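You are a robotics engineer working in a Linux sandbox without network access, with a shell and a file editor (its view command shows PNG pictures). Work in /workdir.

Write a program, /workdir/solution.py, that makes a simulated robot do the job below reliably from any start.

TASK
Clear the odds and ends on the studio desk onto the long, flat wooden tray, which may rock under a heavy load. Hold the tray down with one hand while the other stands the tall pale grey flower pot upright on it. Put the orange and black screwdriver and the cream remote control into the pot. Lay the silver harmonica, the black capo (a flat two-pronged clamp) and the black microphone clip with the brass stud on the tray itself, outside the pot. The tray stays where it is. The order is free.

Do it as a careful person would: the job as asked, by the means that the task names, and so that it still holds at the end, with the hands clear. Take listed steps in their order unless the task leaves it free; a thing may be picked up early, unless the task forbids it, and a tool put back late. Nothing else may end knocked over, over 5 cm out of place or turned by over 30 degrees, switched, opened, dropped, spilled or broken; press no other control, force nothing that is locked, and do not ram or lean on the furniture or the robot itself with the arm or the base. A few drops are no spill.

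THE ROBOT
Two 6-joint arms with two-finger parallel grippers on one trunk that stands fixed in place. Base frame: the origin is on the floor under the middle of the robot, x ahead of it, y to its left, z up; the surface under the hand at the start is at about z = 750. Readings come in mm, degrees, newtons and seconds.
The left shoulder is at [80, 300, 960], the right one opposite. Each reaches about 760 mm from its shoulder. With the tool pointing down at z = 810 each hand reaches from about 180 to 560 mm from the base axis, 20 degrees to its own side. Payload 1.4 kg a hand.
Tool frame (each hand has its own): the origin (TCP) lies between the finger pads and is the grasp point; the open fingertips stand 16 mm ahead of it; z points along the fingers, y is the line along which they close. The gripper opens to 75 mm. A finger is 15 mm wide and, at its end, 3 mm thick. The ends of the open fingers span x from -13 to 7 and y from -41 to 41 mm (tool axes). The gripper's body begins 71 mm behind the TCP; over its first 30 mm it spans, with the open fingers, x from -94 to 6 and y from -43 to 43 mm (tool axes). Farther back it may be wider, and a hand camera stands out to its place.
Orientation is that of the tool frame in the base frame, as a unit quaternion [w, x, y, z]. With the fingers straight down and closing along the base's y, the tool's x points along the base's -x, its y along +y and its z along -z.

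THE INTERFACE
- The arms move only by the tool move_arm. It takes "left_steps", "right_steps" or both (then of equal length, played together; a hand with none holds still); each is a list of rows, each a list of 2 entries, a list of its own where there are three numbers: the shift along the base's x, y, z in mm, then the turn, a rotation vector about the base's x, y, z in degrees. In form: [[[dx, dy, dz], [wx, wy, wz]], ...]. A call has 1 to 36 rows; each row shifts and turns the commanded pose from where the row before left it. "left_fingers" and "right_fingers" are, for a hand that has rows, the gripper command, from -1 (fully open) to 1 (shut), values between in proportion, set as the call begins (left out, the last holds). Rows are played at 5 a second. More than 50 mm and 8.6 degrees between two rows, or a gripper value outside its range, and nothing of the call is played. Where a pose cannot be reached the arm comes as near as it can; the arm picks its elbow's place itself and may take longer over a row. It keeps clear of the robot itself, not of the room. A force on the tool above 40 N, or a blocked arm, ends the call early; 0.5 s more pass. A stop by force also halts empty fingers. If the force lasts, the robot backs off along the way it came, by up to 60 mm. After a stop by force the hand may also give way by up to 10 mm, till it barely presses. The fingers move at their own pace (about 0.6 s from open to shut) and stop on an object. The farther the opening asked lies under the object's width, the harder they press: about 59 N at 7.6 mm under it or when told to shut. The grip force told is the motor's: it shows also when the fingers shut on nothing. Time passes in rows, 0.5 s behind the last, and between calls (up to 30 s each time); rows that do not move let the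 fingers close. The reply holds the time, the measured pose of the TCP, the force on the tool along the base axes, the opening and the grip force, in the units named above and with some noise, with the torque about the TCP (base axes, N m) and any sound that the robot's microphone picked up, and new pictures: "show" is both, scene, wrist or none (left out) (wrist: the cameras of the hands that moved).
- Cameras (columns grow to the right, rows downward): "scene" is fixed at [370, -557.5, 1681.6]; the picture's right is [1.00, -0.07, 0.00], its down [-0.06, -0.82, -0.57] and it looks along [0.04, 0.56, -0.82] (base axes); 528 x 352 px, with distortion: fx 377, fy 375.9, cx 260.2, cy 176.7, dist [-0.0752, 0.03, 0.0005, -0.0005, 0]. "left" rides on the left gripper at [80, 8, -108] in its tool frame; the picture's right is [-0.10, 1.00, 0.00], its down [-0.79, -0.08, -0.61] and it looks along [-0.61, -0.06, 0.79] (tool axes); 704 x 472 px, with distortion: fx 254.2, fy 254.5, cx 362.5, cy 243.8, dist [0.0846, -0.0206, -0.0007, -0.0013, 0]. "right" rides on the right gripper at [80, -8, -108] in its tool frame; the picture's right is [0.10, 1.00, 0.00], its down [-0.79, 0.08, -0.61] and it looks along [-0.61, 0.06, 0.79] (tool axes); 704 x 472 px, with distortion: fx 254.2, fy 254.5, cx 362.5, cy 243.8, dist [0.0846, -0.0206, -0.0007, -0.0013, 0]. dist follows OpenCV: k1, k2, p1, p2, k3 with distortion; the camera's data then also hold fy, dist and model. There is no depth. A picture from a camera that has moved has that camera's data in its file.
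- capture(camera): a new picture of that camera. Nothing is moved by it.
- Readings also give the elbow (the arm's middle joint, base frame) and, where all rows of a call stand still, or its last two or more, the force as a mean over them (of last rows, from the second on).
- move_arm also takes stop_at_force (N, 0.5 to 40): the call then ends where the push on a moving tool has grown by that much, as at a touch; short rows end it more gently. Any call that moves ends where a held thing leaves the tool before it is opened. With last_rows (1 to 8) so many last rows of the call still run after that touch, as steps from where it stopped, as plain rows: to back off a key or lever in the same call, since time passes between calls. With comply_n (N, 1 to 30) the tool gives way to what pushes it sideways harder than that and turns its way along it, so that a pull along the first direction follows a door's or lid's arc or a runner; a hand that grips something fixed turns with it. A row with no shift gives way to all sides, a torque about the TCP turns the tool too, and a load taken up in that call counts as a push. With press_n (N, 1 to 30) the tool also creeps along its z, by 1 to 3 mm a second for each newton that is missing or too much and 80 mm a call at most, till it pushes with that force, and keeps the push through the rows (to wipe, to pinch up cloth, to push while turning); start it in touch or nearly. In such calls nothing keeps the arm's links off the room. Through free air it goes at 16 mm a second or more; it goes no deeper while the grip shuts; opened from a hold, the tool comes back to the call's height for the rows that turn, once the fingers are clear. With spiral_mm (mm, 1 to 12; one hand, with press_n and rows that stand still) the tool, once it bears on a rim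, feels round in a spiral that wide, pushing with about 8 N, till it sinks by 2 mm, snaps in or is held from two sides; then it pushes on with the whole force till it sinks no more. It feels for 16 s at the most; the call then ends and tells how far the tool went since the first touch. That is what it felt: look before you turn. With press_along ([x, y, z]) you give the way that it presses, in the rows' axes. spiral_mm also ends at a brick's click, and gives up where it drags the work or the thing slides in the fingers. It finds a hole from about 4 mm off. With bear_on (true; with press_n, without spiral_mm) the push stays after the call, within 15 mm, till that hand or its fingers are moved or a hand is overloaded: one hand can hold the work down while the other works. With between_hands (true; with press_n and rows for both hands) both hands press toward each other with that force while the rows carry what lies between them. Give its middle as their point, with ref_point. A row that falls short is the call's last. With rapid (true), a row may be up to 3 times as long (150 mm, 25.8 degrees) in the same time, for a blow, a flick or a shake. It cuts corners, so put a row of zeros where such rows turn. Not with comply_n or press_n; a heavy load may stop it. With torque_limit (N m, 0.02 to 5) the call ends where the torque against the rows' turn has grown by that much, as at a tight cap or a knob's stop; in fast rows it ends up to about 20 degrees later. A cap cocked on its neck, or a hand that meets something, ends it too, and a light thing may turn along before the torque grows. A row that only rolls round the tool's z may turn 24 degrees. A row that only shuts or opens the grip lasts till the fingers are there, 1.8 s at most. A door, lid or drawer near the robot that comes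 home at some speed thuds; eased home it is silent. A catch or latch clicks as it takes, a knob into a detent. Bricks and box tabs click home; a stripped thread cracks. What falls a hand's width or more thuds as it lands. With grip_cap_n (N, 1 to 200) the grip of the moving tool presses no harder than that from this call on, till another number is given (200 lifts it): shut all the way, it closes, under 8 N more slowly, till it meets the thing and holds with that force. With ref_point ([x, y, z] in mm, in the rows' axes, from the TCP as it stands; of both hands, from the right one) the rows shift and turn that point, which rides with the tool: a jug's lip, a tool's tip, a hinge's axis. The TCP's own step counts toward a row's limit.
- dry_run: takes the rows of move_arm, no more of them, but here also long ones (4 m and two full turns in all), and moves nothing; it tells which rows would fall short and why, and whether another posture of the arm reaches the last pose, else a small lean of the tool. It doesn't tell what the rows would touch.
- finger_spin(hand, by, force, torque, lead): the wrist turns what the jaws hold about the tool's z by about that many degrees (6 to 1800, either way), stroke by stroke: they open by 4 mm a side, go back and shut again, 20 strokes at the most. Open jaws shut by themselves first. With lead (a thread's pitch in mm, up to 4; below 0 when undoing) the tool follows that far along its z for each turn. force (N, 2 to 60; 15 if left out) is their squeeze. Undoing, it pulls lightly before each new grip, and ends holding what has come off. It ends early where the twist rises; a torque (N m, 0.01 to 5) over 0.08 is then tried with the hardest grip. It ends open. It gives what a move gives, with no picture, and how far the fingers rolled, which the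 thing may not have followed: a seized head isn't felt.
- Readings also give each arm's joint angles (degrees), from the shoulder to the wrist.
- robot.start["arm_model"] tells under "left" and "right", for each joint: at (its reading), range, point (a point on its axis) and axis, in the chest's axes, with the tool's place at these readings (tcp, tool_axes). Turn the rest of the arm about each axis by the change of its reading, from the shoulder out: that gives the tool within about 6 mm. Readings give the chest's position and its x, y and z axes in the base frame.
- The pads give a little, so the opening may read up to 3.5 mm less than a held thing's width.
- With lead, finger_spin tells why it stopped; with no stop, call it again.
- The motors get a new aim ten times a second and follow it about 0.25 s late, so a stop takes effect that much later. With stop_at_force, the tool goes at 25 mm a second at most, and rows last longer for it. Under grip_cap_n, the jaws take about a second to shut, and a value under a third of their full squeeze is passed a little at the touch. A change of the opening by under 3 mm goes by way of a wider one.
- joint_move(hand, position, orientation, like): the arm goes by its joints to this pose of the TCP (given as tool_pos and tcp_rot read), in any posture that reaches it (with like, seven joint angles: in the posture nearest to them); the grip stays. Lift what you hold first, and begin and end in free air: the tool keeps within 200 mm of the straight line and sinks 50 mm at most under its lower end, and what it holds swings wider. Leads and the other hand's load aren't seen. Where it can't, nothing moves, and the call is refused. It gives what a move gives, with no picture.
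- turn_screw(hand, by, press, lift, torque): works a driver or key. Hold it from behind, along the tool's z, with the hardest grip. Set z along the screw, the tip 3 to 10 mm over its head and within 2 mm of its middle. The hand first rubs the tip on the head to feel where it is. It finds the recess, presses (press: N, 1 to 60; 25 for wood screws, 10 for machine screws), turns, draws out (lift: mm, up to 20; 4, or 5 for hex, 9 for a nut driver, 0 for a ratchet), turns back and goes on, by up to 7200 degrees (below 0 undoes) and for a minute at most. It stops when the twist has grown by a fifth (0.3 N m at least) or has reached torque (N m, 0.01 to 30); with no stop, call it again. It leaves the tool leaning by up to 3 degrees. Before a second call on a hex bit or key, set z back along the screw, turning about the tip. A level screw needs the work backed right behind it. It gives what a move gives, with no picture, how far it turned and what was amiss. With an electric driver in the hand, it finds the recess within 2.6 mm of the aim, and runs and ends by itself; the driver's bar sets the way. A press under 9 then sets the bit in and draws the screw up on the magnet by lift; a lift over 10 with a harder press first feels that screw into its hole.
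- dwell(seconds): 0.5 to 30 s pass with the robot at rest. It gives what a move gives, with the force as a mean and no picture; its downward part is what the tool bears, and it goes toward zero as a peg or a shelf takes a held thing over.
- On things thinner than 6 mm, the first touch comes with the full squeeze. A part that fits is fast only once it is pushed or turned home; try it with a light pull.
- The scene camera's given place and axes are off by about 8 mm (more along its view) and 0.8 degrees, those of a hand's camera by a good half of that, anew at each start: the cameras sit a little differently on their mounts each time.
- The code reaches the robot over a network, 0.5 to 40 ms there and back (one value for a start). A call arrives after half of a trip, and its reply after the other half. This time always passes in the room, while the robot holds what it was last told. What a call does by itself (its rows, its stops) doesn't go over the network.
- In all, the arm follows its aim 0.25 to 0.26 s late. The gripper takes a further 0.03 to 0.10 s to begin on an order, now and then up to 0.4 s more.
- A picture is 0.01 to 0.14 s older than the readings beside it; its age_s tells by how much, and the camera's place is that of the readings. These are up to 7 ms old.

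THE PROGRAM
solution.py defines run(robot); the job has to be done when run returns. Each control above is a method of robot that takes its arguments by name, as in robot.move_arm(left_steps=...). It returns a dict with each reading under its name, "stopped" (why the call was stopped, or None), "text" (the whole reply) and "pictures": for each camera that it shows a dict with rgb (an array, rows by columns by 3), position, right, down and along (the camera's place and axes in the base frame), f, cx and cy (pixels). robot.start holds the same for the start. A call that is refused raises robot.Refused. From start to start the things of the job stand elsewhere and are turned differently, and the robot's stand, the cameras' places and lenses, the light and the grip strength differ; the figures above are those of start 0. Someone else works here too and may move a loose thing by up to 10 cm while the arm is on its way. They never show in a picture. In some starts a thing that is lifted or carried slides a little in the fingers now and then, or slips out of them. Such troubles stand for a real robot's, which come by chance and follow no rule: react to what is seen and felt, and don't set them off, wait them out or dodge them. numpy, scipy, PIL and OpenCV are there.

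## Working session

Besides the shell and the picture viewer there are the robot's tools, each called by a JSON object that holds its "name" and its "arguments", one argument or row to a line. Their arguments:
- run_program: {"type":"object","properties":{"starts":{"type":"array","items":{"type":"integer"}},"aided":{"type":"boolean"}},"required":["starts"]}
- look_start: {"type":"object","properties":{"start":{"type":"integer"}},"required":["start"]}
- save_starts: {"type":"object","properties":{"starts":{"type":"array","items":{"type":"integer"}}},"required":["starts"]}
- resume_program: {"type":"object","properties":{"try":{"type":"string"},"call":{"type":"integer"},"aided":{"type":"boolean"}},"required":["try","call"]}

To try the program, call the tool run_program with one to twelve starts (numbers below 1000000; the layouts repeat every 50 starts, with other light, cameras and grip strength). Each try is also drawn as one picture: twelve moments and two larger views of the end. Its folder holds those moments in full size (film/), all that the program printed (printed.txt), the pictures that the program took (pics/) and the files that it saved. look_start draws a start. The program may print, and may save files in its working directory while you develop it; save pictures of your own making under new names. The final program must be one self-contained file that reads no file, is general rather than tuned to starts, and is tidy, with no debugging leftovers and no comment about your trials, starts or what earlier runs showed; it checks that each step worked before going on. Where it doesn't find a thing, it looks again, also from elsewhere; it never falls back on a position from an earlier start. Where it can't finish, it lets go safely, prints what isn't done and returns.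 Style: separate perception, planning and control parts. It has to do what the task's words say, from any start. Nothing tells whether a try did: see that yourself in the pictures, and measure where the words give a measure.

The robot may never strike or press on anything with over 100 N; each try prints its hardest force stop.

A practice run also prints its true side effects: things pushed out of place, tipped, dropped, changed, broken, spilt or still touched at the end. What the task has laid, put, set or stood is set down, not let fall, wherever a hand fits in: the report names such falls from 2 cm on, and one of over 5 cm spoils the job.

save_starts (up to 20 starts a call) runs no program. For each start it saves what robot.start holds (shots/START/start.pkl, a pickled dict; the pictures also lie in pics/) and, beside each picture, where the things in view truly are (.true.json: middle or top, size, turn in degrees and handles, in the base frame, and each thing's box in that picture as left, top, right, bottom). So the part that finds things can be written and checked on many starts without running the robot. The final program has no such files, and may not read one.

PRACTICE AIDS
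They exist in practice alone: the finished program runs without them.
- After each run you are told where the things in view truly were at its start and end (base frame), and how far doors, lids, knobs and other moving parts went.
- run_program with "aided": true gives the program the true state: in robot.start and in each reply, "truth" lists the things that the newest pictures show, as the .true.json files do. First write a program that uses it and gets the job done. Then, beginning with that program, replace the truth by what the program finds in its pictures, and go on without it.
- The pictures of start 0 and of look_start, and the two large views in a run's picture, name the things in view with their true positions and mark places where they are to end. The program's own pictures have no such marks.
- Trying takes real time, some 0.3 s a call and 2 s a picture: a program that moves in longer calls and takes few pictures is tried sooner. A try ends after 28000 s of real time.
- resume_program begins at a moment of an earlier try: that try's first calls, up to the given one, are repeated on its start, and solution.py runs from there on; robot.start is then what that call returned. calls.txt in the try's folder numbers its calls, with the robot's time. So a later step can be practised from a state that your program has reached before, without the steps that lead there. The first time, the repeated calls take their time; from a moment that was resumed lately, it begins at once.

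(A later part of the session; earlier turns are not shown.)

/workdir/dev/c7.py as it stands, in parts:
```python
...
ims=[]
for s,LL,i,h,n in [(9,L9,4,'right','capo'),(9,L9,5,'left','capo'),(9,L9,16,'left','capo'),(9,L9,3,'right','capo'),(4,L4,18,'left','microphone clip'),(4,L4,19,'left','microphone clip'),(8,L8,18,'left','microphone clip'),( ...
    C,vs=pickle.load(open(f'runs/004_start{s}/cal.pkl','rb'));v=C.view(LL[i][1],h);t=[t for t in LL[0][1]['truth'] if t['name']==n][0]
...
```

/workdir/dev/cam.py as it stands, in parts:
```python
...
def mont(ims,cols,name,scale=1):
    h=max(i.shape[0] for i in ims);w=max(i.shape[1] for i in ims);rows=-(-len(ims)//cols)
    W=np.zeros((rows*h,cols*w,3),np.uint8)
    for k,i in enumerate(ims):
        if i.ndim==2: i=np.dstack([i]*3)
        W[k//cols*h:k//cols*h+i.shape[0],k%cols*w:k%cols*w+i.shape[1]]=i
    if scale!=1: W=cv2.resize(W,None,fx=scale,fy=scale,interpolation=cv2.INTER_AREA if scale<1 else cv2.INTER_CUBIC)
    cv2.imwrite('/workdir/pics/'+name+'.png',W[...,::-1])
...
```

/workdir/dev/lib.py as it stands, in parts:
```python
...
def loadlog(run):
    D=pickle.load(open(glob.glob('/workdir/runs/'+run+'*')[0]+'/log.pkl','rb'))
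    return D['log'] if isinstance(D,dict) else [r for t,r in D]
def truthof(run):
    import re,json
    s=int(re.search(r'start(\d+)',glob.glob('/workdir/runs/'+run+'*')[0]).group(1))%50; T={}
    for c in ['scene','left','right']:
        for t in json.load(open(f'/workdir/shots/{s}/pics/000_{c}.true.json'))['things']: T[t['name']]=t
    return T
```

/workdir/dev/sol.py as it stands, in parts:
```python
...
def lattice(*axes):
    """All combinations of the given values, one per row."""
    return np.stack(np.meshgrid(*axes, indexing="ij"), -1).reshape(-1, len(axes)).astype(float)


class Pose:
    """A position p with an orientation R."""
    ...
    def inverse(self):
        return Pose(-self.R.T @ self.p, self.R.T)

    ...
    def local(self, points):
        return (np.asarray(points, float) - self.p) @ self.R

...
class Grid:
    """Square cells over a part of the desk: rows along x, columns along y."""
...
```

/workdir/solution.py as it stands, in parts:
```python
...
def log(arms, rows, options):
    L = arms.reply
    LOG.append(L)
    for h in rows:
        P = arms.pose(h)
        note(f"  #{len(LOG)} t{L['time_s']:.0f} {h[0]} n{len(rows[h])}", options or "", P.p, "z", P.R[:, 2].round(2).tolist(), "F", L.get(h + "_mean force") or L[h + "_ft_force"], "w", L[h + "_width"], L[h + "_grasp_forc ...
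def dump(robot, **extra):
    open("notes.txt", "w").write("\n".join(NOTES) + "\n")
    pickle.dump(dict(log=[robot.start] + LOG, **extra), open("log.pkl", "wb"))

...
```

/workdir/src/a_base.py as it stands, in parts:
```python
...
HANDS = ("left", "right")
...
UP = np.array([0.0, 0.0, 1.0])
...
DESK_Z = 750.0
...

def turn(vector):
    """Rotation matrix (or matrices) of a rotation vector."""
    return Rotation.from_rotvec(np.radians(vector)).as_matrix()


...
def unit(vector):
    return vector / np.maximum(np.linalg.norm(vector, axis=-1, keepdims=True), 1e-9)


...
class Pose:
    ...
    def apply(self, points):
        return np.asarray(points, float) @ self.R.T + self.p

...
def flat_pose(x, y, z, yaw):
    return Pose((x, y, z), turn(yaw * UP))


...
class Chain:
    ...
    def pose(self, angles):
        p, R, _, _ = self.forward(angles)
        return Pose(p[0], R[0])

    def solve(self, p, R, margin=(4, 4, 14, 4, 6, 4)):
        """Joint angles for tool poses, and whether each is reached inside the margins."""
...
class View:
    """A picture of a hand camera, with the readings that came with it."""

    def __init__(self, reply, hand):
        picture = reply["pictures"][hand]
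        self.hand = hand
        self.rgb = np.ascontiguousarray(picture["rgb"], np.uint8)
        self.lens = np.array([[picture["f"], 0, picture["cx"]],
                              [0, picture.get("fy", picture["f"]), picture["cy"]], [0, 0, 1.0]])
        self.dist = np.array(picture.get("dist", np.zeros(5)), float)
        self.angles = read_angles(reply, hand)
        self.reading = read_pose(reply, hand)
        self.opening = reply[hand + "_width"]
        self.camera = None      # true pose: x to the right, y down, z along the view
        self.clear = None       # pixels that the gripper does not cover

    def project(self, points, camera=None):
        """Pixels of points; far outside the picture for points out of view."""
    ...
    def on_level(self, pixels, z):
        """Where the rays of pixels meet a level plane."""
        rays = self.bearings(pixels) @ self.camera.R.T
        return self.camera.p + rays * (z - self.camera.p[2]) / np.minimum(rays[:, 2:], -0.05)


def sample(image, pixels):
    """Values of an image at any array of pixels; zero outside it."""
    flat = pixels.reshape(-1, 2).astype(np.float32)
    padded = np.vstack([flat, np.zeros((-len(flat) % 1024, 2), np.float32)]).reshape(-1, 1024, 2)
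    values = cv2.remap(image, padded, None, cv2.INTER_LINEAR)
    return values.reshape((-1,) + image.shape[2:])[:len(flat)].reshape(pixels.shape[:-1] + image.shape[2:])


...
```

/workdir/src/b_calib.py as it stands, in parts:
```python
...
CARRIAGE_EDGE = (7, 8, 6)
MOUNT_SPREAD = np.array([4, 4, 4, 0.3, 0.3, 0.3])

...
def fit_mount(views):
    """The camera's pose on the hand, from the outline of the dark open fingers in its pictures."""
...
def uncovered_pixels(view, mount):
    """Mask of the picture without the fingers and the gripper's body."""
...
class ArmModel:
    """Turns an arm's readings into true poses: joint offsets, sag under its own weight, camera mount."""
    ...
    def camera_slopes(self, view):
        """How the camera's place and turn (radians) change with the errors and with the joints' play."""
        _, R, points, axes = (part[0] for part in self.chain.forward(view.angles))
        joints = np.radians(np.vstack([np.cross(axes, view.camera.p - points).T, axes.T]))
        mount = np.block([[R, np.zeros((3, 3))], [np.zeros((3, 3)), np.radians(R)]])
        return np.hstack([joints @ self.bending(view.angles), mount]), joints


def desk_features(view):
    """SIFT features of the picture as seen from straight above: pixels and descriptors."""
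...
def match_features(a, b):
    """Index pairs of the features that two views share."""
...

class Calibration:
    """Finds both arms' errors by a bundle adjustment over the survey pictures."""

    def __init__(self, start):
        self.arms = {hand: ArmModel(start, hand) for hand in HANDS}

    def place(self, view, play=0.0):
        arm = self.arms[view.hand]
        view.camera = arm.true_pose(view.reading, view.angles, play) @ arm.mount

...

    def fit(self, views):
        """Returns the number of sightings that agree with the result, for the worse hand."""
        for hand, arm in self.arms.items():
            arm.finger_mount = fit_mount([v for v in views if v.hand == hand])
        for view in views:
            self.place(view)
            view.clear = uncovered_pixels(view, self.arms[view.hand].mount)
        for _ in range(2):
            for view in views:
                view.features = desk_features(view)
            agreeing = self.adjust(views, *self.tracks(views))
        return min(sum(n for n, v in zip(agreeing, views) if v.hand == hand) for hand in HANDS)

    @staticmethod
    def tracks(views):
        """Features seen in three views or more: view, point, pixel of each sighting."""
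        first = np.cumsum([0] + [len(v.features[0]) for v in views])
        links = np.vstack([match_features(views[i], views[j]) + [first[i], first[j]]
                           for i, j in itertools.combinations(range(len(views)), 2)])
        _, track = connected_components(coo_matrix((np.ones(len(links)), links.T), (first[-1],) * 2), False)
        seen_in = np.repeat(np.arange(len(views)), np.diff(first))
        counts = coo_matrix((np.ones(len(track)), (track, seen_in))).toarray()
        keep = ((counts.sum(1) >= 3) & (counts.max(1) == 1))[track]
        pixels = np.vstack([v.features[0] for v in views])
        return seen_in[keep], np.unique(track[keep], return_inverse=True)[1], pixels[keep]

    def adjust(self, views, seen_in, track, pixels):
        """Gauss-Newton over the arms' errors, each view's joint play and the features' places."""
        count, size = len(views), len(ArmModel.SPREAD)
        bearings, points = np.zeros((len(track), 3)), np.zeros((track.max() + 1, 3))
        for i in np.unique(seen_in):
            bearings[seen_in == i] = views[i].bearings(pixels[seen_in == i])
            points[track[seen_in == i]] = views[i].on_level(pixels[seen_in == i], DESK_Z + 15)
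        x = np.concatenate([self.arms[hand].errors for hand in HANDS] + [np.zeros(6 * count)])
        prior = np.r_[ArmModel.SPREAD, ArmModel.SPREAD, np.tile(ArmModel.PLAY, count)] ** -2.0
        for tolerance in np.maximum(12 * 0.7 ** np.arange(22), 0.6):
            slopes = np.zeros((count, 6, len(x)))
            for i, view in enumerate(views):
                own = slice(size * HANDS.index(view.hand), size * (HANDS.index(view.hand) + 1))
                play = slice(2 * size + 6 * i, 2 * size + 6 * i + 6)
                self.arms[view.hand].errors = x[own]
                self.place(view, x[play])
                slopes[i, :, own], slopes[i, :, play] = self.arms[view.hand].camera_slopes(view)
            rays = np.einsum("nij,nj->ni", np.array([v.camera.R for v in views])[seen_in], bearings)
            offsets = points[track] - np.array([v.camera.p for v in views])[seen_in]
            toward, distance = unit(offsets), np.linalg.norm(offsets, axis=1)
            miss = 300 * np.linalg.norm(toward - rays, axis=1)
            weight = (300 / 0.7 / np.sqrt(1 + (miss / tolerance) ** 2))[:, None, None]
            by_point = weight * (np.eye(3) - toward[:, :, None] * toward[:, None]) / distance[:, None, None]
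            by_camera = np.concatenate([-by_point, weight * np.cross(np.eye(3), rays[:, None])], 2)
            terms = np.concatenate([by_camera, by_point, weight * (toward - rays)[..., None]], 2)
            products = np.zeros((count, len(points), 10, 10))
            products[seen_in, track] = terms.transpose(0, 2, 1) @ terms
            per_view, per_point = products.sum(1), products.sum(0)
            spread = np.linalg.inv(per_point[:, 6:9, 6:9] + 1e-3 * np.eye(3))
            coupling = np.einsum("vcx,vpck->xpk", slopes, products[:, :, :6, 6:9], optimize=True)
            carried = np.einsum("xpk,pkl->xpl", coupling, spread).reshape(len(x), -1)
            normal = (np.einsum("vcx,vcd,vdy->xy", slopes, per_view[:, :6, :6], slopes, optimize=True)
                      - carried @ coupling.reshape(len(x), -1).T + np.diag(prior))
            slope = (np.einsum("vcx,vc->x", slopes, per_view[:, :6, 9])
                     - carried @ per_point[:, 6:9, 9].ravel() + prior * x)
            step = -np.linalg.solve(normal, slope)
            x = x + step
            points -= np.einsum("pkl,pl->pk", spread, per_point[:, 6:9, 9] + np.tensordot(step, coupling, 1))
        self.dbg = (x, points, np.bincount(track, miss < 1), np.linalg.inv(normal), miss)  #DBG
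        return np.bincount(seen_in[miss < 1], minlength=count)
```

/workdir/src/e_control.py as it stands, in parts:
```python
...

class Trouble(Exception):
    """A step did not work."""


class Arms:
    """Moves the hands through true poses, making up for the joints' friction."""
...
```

View /workdir/pics/a.png

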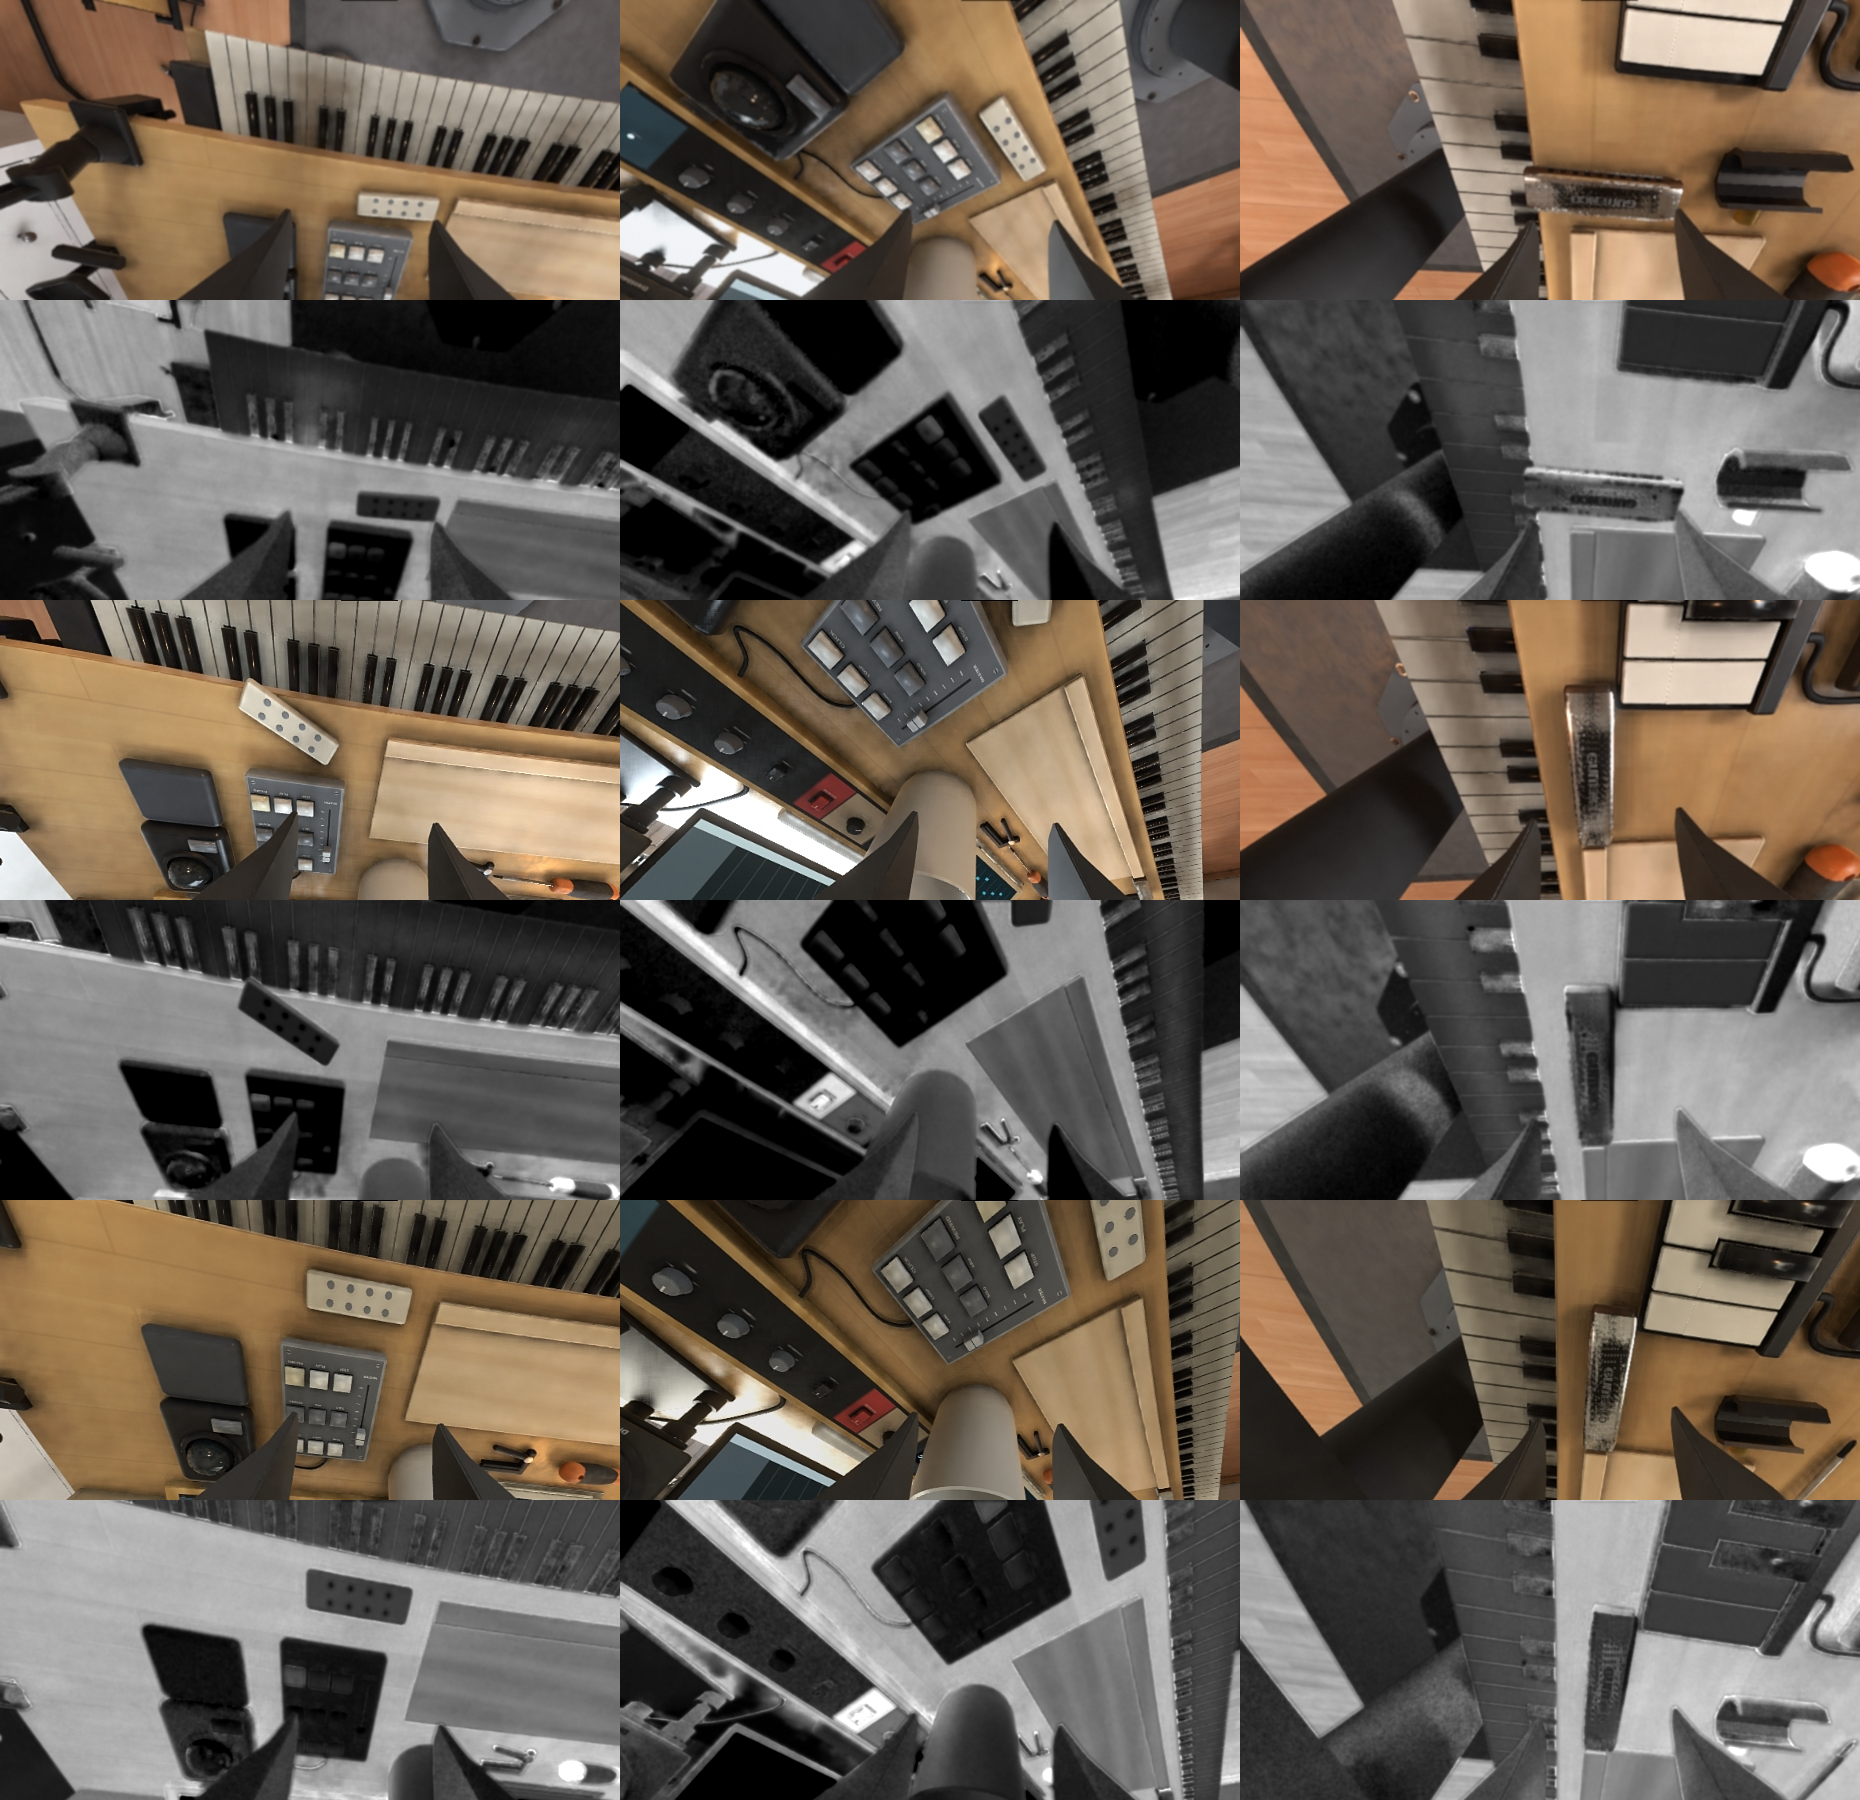

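```bash
cd /workdir; python - <<'E'
s=open('src/b_calib.py').read()
old=s[s.index("    def fit(self, views):"):s.index("    @staticmethod\n    def tracks")]
new='''    def fit_mounts(self, views):
        for hand, arm in self.arms.items():
            arm.finger_mount = fit_mount([v for v in views if v.hand == hand])
        for view in views:
            self.place(view)
            view.clear = uncovered_pixels(view, self.arms[view.hand].mount)

'''
s=s.replace(old,new)
old=s[s.index("    @staticmethod\n    def tracks"):]
new='''    @staticmethod
    def tracks(views):
        """Features seen in three views or more: view, point, pixel of each sighting."""
        for view in views:
            view.features = desk_features(view)
        first = np.cumsum([0] + [len(v.features[0]) for v in views])
        links = np.vstack([match_features(views[i], views[j]) + [first[i], first[j]]
                           for i, j in itertools.combinations(range(len(views)), 2)])
        _, track = connected_components(coo_matrix((np.ones(len(links)), links.T), (first[-1],) * 2), False)
        seen_in = np.repeat(np.arange(len(views)), np.diff(first))
        counts = coo_matrix((np.ones(len(track)), (track, seen_in))).toarray()
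        keep = ((counts.sum(1) >= 3) & (counts.max(1) == 1))[track]
        if keep.sum() < 30:
            raise Trouble("the pictures have too little in common to measure the arms")
        pixels = np.vstack([v.features[0] for v in views])
        return seen_in[keep], np.unique(track[keep], return_inverse=True)[1], pixels[keep]

    def adjust(self, views, tray=None):
        """Gauss-Newton over the arms' errors, each view's joint play, the tray's pose and the features' places.

        The tray, once it is found, gives the scale and the level.  Returns its better pose.
        """
        seen_in, track, pixels = self.tracks(views)
        count, size = len(views), len(ArmModel.SPREAD)
        bearings, points = np.zeros((len(track), 3)), np.zeros((track.max() + 1, 3))
        for i in np.unique(seen_in):
            bearings[seen_in == i] = views[i].bearings(pixels[seen_in == i])
            points[track[seen_in == i]] = views[i].on_level(pixels[seen_in == i], DESK_Z + 15)
        x = np.concatenate([self.arms[hand].errors for hand in HANDS] + [np.zeros(6 * count + 3)])
        prior = np.r_[ArmModel.SPREAD, ArmModel.SPREAD, np.tile(ArmModel.PLAY, count), 50, 50, 10] ** -2.0
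        for tolerance in np.maximum(12 * 0.7 ** np.arange(22), 0.6):
            slopes = np.zeros((count, 6, len(x)))
            for i, view in enumerate(views):
                own = slice(size * HANDS.index(view.hand), size * (HANDS.index(view.hand) + 1))
                play = slice(2 * size + 6 * i, 2 * size + 6 * i + 6)
                self.arms[view.hand].errors = x[own]
                self.place(view, x[play])
                slopes[i, :, own], slopes[i, :, play] = self.arms[view.hand].camera_slopes(view)
            products = feature_products(views, seen_in, track, bearings, points, tolerance)
            per_view, per_point = products.sum(1), products.sum(0)
            spread = np.linalg.inv(per_point[:, 6:9, 6:9] + 1e-3 * np.eye(3))
            coupling = np.einsum("vcx,vpck->xpk", slopes, products[:, :, :6, 6:9], optimize=True)
            carried = np.einsum("xpk,pkl->xpl", coupling, spread).reshape(len(x), -1)
            normal = (np.einsum("vcx,vcd,vdy->xy", slopes, per_view[:, :6, :6], slopes, optimize=True)
                      - carried @ coupling.reshape(len(x), -1).T + np.diag(prior))
            slope = (np.einsum("vcx,vc->x", slopes, per_view[:, :6, 9])
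                     - carried @ per_point[:, 6:9, 9].ravel() + prior * x)
            moved = tray and flat_pose(*(tray.p[:2] + x[-3:-1]), DESK_Z, tray.yaw + x[-1])
            for view, by_unknowns in zip(views, slopes) if tray else ():
                miss, by_camera, by_tray = tray_edge_terms(view, moved, tolerance)
                rows = by_camera @ by_unknowns
                rows[:, -3:] = by_tray
                normal, slope = normal + rows.T @ rows, slope + rows.T @ miss
            step = -np.linalg.solve(normal, slope)
            x = x + step
            points -= np.einsum("pkl,pl->pk", spread, per_point[:, 6:9, 9] + np.tensordot(step, coupling, 1))
        self.landmarks = points[(np.trace(spread, axis1=1, axis2=2) < 25) & (per_point[:, 9, 9] < 0.5 * np.bincount(track))]
        self.dbg = (x, points, np.linalg.inv(normal))  #DBG
        return moved
'''
s=s.replace(old,new)
s=s.replace('''class Calibration:
''','''def feature_products(views, seen_in, track, bearings, points, tolerance):
    """Per view and feature, the products of the slopes by camera (6), by place (3) and the miss (1)."""
    rays = np.einsum("nij,nj->ni", np.array([v.camera.R for v in views])[seen_in], bearings)
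    offsets = points[track] - np.array([v.camera.p for v in views])[seen_in]
    toward, distance = unit(offsets), np.linalg.norm(offsets, axis=1)
    miss = 300 * np.linalg.norm(toward - rays, axis=1)
    weight = (300 / 0.7 / np.sqrt(1 + (miss / tolerance) ** 2))[:, None, None]
    by_point = weight * (np.eye(3) - toward[:, :, None] * toward[:, None]) / distance[:, None, None]
    by_turn = weight * np.cross(np.eye(3), rays[:, None])
    terms = np.concatenate([-by_point, by_turn, by_point, weight * (toward - rays)[..., None]], 2)
    products = np.zeros((len(views), len(points), 10, 10))
    products[seen_in, track] = terms.transpose(0, 2, 1) @ terms
    return products


def tray_edge_terms(view, tray, tolerance):
    """How far the tray's outline in a view lies from where it should, with the slopes by camera and by tray."""
    ends = tray.apply(TRAY_EDGES)
    shares = np.linspace(0.04, 0.96, 12)[:, None, None]
    points = (ends[:, 0] + shares * (ends[:, 1] - ends[:, 0])).reshape(-1, 3)
    tangents = np.tile(unit(ends[:, 1] - ends[:, 0]), (len(shares), 1))
    offsets = points - view.camera.p
    distance, outward = np.linalg.norm(offsets, axis=1)[:, None], unit(np.cross(offsets, tangents))
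    steps = np.arange(-3 - tolerance, 3 + tolerance, 0.2)
    pixels = view.project(points[:, None] + steps[:, None] / 300 * (distance * outward)[:, None])
    rise = ndimage.gaussian_filter1d(sample(view.tone, pixels)[..., 1], 4, order=1, mode="nearest")
    good = ((rise.max(1) > 0.006) & (sample(view.clear, pixels).min(1) > 0.99)
            & ((np.cross(tangents, UP) * offsets).sum(1) > 0))
    miss = steps[rise.argmax(1)]
    weight = good / 0.7 / np.sqrt(1 + (miss / tolerance) ** 2)
    by_shift = 300 * weight[:, None] * outward / distance
    by_turn = 300 * weight[:, None] * np.cross(offsets / distance, outward)
    by_yaw = np.radians((by_shift * np.cross(UP, points - tray.p)).sum(1))
    view.dbg = (miss * distance[:, 0] / 300, good)  #DBG
    return weight * miss, np.hstack([by_shift, by_turn]), -np.c_[by_shift[:, :2], by_yaw]


class Calibration:
''')
s=s.replace('''        self.arms = {hand: ArmModel(start, hand) for hand in HANDS}
''','''        self.arms = {hand: ArmModel(start, hand) for hand in HANDS}
        self.landmarks = np.zeros((0, 3))       # the features whose places are well known
''')
s=s.replace('''MOUNT_SPREAD = ''','''# The tray's upper edges, anticlockwise; its x runs along it and its raised strip is at -y.
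TRAY_EDGES = np.array([[[220, 75, 8], [-220, 75, 8]], [[-220, 75, 8], [-220, -50, 8]],
                       [[-220, -75, 14], [220, -75, 14]], [[220, -50, 8], [220, 75, 8]]], float)
MOUNT_SPREAD = ''')
open('src/b_calib.py','w').write(s)
s=open('src/a_base.py').read()
s=s.replace('''        self.camera = None      # true''','''        red, green, blue = cv2.split(np.log(cv2.GaussianBlur(self.rgb.astype(np.float32), (0, 0), 0.7) + 8))
        self.tone = cv2.merge([(red + green + blue) / 3, red - blue, red + blue - 2 * green])
        self.camera = None      # true''')
s=s.replace('''    """A picture of a hand camera, with the readings that came with it."""
''','''    """A picture of a hand camera, with the readings that came with it.

    Its tone holds each pixel's lightness, warmth and redness, as logarithms.
    """
''')
s=s.replace('''def turn(vector):''','''class Trouble(Exception):
    """A step did not work."""


def turn(vector):''')
open('src/a_base.py','w').write(s)
s=open('src/e_control.py').read()
s=s.replace('''class Trouble(Exception):
    """A step did not work."""


''','')
open('src/e_control.py','w').write(s)
E
cd dev; cat > c1.py <<'E'
from lib import *
for run in sys.argv[1:]:
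    L=loadlog(run);T=truthof(run);t0=time.time()
    cal=Calibration(L[0]);views=[cal.view(L[i],h) for i in range(7) for h in HANDS]
    cal.fit_mounts(views);cal.adjust(views)
    for h in HANDS: print(h,cal.arms[h].errors)
    t=T['keyboard tray']
    tr=cal.adjust(views,flat_pose(*t['centre'][:2],750,t['yaw']))
    print(run,'tray err',tr.p[:2]-t['centre'][:2],tr.yaw-t['yaw'],len(cal.landmarks),len(cal.dbg[1]),time.time()-t0)
    for h in HANDS: print(h,cal.arms[h].errors)
    print('sd',np.sqrt(np.diag(cal.dbg[2]))[[0,1,2,3,4,5,-3,-2,-1]])
    m=np.array([np.where(v.dbg[1],v.dbg[0],np.nan).reshape(12,4) for v in views])
    print(np.nanmedian(m,1).T.round(1))
    pickle.dump((cal,views,tr),open(glob.glob('/workdir/runs/'+run+'*')[0]+'/cal.pkl','wb'))
E
export OMP_NUM_THREADS=1; (python -W ignore c1.py 004_start4 004_start8 > o1.txt &  python -W ignore c1.py 004_start9 005 > o2.txt; wait); cat o1.txt o2.txt
```

```text
left [ 0.73  0.14  0.07  0.01 -0.23 -2.15  0.03  0.03  0.17 -0.03  0.06  0.13 -0.01  0.18 -0.11 -0.04]
right [ 0.08  0.46  0.06  2.21  2.13 -1.78  0.04  0.01  0.1   0.05  0.11  0.01 -0.04  0.12  0.16 -0.01]
004_start4 tray err [-6.6  -6.42] -0.7658669959655668 167 262 17.236230850219727
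left [ 0.75 -0.31 -0.16  0.54 -0.31 -2.09  0.01 -0.    0.13 -0.06  0.12  0.16 -0.06  0.22 -0.25 -0.04]
right [ 0.31 -0.11 -0.13  2.47  2.4  -1.81  0.01  0.01  0.2   0.01  0.07  0.08 -0.08  0.16  0.03 -0.04]
sd [0.18 0.43 0.51 0.39 0.18 0.26 1.42 1.39 0.18]
[[-0.3 -0.3  0.   0.   0.   0.   0.   0.2 -0.2  0.   0.   0.   0.   0.4]
 [ nan  nan  nan -0.2  nan  0.   nan  nan  nan  0.2  0.   nan  0.   nan]
 [ nan  nan  nan  nan  nan  nan  nan  nan  nan  nan  nan  nan  nan  nan]
 [-0.4  nan  0.   nan  nan  0.   nan  0.   0.   nan  nan  nan  0.   nan]]
left [ 0.66 -0.04 -0.03 -3.16 -0.54 -5.7   0.02  0.01  0.14  0.05  0.13  0.05  0.01 -0.14  0.17  0.01]
right [-0.83  0.45 -0.17 -0.9  -0.74 -1.83  0.03 -0.02  0.08  0.04  0.14  0.13 -0.06  0.13  0.11 -0.05]
004_start8 tray err [ 6.63 -4.12] -1.0919176122287837 230 339 17.34566044807434
left [ 0.85 -0.49 -0.29 -2.8  -0.47 -5.57  0.01 -0.01  0.1   0.02  0.13 -0.21 -0.04 -0.17  0.1   0.09]
right [-0.79 -0.09 -0.48 -0.21 -0.51 -1.64  0.02 -0.05  0.01  0.02  0.08  0.2  -0.13  0.12  0.02 -0.07]
sd [0.16 0.42 0.5  0.39 0.17 0.26 1.27 1.2  0.16]
[[ 0.  -0.4  0.   0.1  0.3  0.   0.   0.   0.   0.   0.   0.   0.   0. ]
 [ nan  nan  nan  0.   nan  0.   nan  nan  nan  0.   0.   nan  0.   0.2]
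 [ nan  nan  nan  nan  0.1  nan  nan  nan  nan  nan  nan  nan  nan  0. ]
 [ nan  nan  0.   nan  nan  0.   nan  0.   0.   nan  nan  nan  0.   nan]]
left [-1.16  0.45 -0.05  1.42 -3.03  0.24  0.02 -0.    0.33  0.02 -0.14  0.1  -0.02 -0.1   0.15 -0.04]
right [ 0.19 -0.11 -0.11  0.95 -0.6  -3.9   0.03  0.02  0.26  0.    0.25 -0.01 -0.13 -0.16 -0.11 -0.02]
004_start9 tray err [-5.17 -1.  ] 0.13720927235368663 218 315 17.819215297698975
left [-1.2   0.15 -0.41  1.61 -2.85  0.05  0.02 -0.03  0.3   0.01 -0.13  0.12 -0.06 -0.13  0.09 -0.05]
right [ 0.07 -0.35 -0.15  0.78 -0.63 -3.94  0.01  0.02  0.32 -0.02  0.16 -0.06 -0.1  -0.18 -0.17  0.  ]
sd [0.16 0.42 0.5  0.36 0.17 0.26 1.31 1.19 0.17]
[[ 0.  -0.3  0.   0.   0.3 -0.1  nan  0.   0.1  0.   0.   nan  0.   0. ]
 [ nan  nan  nan -0.4  nan -0.2  nan  nan  nan  0.  -0.1  nan  0.   0.5]
 [ nan  nan  nan  nan  0.   nan  nan  nan  nan  nan  nan  nan  nan  0. ]
 [ nan  nan -0.4  nan  0.   0.   nan  0.   0.   nan  nan  nan  0.   nan]]
left [ 1.08 -0.22  0.28 -1.93  0.56 -0.63  0.01  0.05  0.25  0.05  0.13  0.08 -0.   -0.11  0.13 -0.02]
right [-1.34  0.53 -0.12  2.03 -1.69  0.17  0.02 -0.    0.39  0.03 -0.03 -0.08 -0.03  0.05  0.16  0.03]
005 tray err [-1.03 -5.01] -1.5083214168893306 192 264 16.298300743103027
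left [ 1.43 -0.74  0.06 -1.96  0.78 -0.86  0.    0.03  0.24  0.04  0.12  0.02 -0.   -0.16  0.08 -0.  ]
right [-1.9   0.12 -0.37  2.57 -1.84  0.13  0.01 -0.02  0.34  0.03 -0.29 -0.07 -0.04  0.06  0.2   0.03]
sd [0.17 0.42 0.5  0.37 0.18 0.26 1.39 1.27 0.17]
[[ 0.   0.   0.   0.   0.3 -0.3  nan  0.2  0.   0.   0.   nan  0.   0.5]
 [ nan  nan  nan -0.2  nan  0.   nan  nan  nan -0.3  0.   nan  0.   0.4]
 [ nan  0.   nan  nan  0.   nan  nan  nan  nan  nan  nan  nan  nan  0. ]
 [ nan  nan  nan  nan  0.5  0.   nan  0.  -0.2  nan  nan  nan  0.   nan]]
```

```bash
cd /workdir/dev; cat > c8.py <<'E'
from lib import *
class AM(ArmModel):
    def true_pose(s,reading,angles,play=0.):
        P=ArmModel0.true_pose(s,reading,angles,play); R=turn(np.r_[s.errors[19:21],0]); o=s.chain.points[0]
        return Pose(R@(P.p-o)+o+s.errors[16:19],R@P.R)
    def camera_slopes(s,view):
        a,b=ArmModel0.camera_slopes(s,view); ax=np.eye(3)[:2]
        return np.hstack([a,np.eye(6)[:,:3],np.radians(np.vstack([np.cross(ax,view.camera.p-s.chain.points[0]).T,ax.T]))]),b
ArmModel0=ArmModel
S0=ArmModel.SPREAD
fp=sol.feature_products
def f2(views,seen_in,track,bearings,points,tol):
    rays=np.einsum("nij,nj->ni", np.array([v.camera.R for v in views])[seen_in], bearings)
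    miss=300*np.linalg.norm(unit(points[track]-np.array([v.camera.p for v in views])[seen_in])-rays,axis=1)
    f2.c=(np.log1p((miss/.6)**2)*.36/.49).sum(); f2.m=np.median(miss)
    return fp(views,seen_in,track,bearings,points,tol)
sol.feature_products=f2
for run in sys.argv[1:]:
  for sp,sr in ((.01,.001),(4,.001),(4,.7)):
    cal,views,tr=pickle.load(open(glob.glob('/workdir/runs/'+run+'*')[0]+'/cal.pkl','rb'));t=truthof(run)['keyboard tray']
    AM.SPREAD=np.r_[S0,sp,sp,sp,sr,sr]; sol.ArmModel=AM
    for a in cal.arms.values(): a.__class__=AM; a.errors=np.r_[a.errors,np.zeros(5)]
    tr=cal.adjust(views,tr); x=cal.dbg[0]; sol.ArmModel=ArmModel0
    print(run,sp,sr,'cost %.1f med %.3f'%(f2.c,f2.m),'play %.1f'%((x[42:-3].reshape(-1,6)/ArmModel.PLAY)**2).sum(),tr.p[:2]-t['centre'][:2],'%.2f'%(tr.yaw-t['yaw']),[cal.arms[h].errors[[0,16,17,18,19,20]] for h in HANDS])
E
export OMP_NUM_THREADS=1; (python -W ignore c8.py 004_start4 004_start8 > o1.txt &  python -W ignore c8.py 004_start9 005 > o2.txt; wait); cat o1.txt o2.txt
```

```text
Traceback (most recent call last):
  File "/workdir/dev/c8.py", line 23, in <module>
    tr=cal.adjust(views,tr); x=cal.dbg[0]; sol.ArmModel=ArmModel0
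  File "/workdir/dev/sol.py", line 493, in adjust
    self.place(view, x[play])
    ~~~~~~~~~~^^^^^^^^^^^^^^^
  File "/workdir/dev/sol.py", line 442, in place
    view.camera = arm.true_pose(view.reading, view.angles, play) @ arm.mount
                                                                   ^^^^^^^^^
  File "/workdir/dev/sol.py", line 333, in mount
    return nudged(self.finger_mount, self.errors[10:])
  File "/workdir/dev/sol.py", line 258, in nudged
    return Pose(pose.p + change[:3], turn(change[3:]) @ pose.R)
                                     ~~~~^^^^^^^^^^^^
  File "/workdir/dev/sol.py", line 35, in turn
    return Rotation.from_rotvec(np.radians(vector)).as_matrix()
           ~~~~~~~~~~~~~~~~~~~~^^^^^^^^^^^^^^^^^^^^
  File "scipy/spatial/transform/_rotation.pyx", line 1280, in scipy.spatial.transform._rotation.Rotation.from_rotvec
ValueError: Expected `rot_vec` to have shape (3,) or (N, 3), got (8,)
Traceback (most recent call last):
  File "/workdir/dev/c8.py", line 23, in <module>
    tr=cal.adjust(views,tr); x=cal.dbg[0]; sol.ArmModel=ArmModel0
  File "/workdir/dev/sol.py", line 493, in adjust
    self.place(view, x[play])
    ~~~~~~~~~~^^^^^^^^^^^^^^^
  File "/workdir/dev/sol.py", line 442, in place
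    view.camera = arm.true_pose(view.reading, view.angles, play) @ arm.mount
                                                                   ^^^^^^^^^
  File "/workdir/dev/sol.py", line 333, in mount
    return nudged(self.finger_mount, self.errors[10:])
  File "/workdir/dev/sol.py", line 258, in nudged
    return Pose(pose.p + change[:3], turn(change[3:]) @ pose.R)
                                     ~~~~^^^^^^^^^^^^
  File "/workdir/dev/sol.py", line 35, in turn
    return Rotation.from_rotvec(np.radians(vector)).as_matrix()
           ~~~~~~~~~~~~~~~~~~~~^^^^^^^^^^^^^^^^^^^^
  File "scipy/spatial/transform/_rotation.pyx", line 1280, in scipy.spatial.transform._rotation.Rotation.from_rotvec
ValueError: Expected `rot_vec` to have shape (3,) or (N, 3), got (8,)
```

```bash
cd /workdir/dev; sed -i 's/self.errors\[10:\]/self.errors[10:16]/' ../src/b_calib.py; python -c "import lib"; export OMP_NUM_THREADS=1; (python -W ignore c8.py 004_start4 004_start8 > o1.txt &  python -W ignore c8.py 004_start9 005 > o2.txt; wait) 2>&1 | tail -3; cat o1.txt o2.txt
```

```text
004_start4 0.01 0.001 cost 936.7 med 0.295 play 19.6 [-6.67 -6.36] -0.75 [array([ 0.72, -0.  , -0.  ,  0.  ,  0.  , -0.  ]), array([ 0.35,  0.  ,  0.  ,  0.  , -0.  , -0.  ])]
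004_start4 4 0.001 cost 935.3 med 0.292 play 17.6 [-6.18 -5.65] -0.70 [array([ 0.48, -0.74, -1.54,  2.27,  0.  , -0.  ]), array([ 0.28,  0.64,  1.55,  1.59, -0.  , -0.  ])]
004_start4 4 0.7 cost 934.1 med 0.286 play 12.9 [-5.82 -5.24] -0.70 [array([ 0.51, -0.73, -0.71,  0.89,  0.1 , -0.67]), array([ 0.29,  0.66,  0.7 , -0.03, -0.44, -0.59])]
004_start8 0.01 0.001 cost 1255.0 med 0.264 play 17.8 [ 6.22 -4.47] -1.14 [array([ 0.9, -0. , -0. ,  0. ,  0. , -0. ]), array([-0.84,  0.  ,  0.  ,  0.  , -0.  , -0.  ])]
004_start8 4 0.001 cost 1254.2 med 0.257 play 14.1 [ 7.23 -2.18] -0.62 [array([ 0.14, -2.42, -2.98,  0.8 ,  0.  , -0.  ]), array([-0.67,  2.29,  2.7 ,  2.9 , -0.  , -0.  ])]
004_start8 4 0.7 cost 1254.1 med 0.256 play 12.2 [ 6.96 -2.29] -0.64 [array([ 0.16, -2.52, -2.47,  0.05,  0.07, -0.23]), array([-0.67,  2.33,  2.22,  2.24, -0.28, -0.46])]
004_start9 0.01 0.001 cost 1070.6 med 0.246 play 16.1 [-5.33 -0.74] 0.26 [array([-1.26,  0.  ,  0.  ,  0.  ,  0.  , -0.  ]), array([ 0.14, -0.  , -0.  ,  0.  , -0.  , -0.  ])]
004_start9 4 0.001 cost 1070.1 med 0.244 play 16.2 [-5.52 -2.35] -0.08 [array([-0.85,  2.09,  1.  ,  0.15,  0.  , -0.  ]), array([-0.08, -2.23, -0.8 ,  0.61, -0.  , -0.  ])]
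004_start9 4 0.7 cost 1069.6 med 0.245 play 12.4 [-5.46 -2.63] -0.09 [array([-0.85,  2.26,  1.81, -0.81,  0.38, -0.4 ]), array([-0.05, -2.23, -1.56, -0.78,  0.  , -0.62])]
005 0.01 0.001 cost 753.7 med 0.232 play 16.6 [-1.07 -5.83] -1.56 [array([ 1.5, -0. , -0. ,  0. ,  0. , -0. ]), array([-1.98,  0.  ,  0.  ,  0.  , -0.  , -0.  ])]
005 4 0.001 cost 752.6 med 0.231 play 14.8 [-0.79 -1.76] -0.71 [array([ 0.71, -5.56, -0.05,  1.82,  0.  , -0.  ]), array([-1.2 ,  5.7 , -0.23,  0.62, -0.  , -0.  ])]
005 4 0.7 cost 751.6 med 0.229 play 13.1 [-0.65 -1.87] -0.66 [array([ 0.66, -5.28,  0.61,  1.13,  0.37, -0.48]), array([-1.17,  5.47, -0.92, -0.36, -0.03, -0.14])]
```

```bash
cd /workdir/dev; cat >> lib.py <<'E'
def loadcal(run):
    return pickle.load(open(glob.glob('/workdir/runs/'+run+'*')[0]+'/cal.pkl','rb'))
def truepose(T,name,tray):
    t=T['keyboard tray'];M=tray@flat_pose(*t['centre'][:2],750,t['yaw']).inverse();t=T[name]
    return M@flat_pose(*t['centre'][:2],t['foot_top_z'][0],t['yaw'])
def orthoim(v,P,z,hx,hy,res=.25):
    g=Grid((-hx,-hy),(hx,hy),res); im=sample(v.rgb,v.project(P.apply(g.points(z)))).transpose(1,0,2)[::-1].copy()
    im=np.uint8(255*(im/255.)**.7)
    for x in range(-100,101,10):
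        for y in range(-100,101,10): cv2.circle(im,(int((x+hx)/res),int((hy-y)/res)),2 if x==0 or y==0 else 1,(0,255,0),-1)
    return im
E
cat > t2.py <<'E'
from lib import *
ims=[]
for run in ('004_start4','004_start8','004_start9'):
    cal,views,tr=loadcal(run);L=loadlog(run);T=truthof(run)
    views=views+[cal.view(L[i],'left') for i in (16,17,18,19)]
    for n,z in (('capo',7),('microphone clip',22)):
        P=truepose(T,n,tr)
        def q(v):
            d=v.camera.p-P.p
            return sample(v.clear,v.project(P.apply(lattice([-35,35],[-30,30],[10])))).min()*d[2]**2/np.linalg.norm(d)**3
        for v in sorted(views,key=q)[-2:]:
            im=orthoim(v,P,z,50,45);cv2.putText(im,str(P.local(v.camera.p).round()),(5,15),0,.5,(255,255,255));ims.append(im)
mont(ims,4,'a')
E
python t2.py
```

```text
(no output)
```

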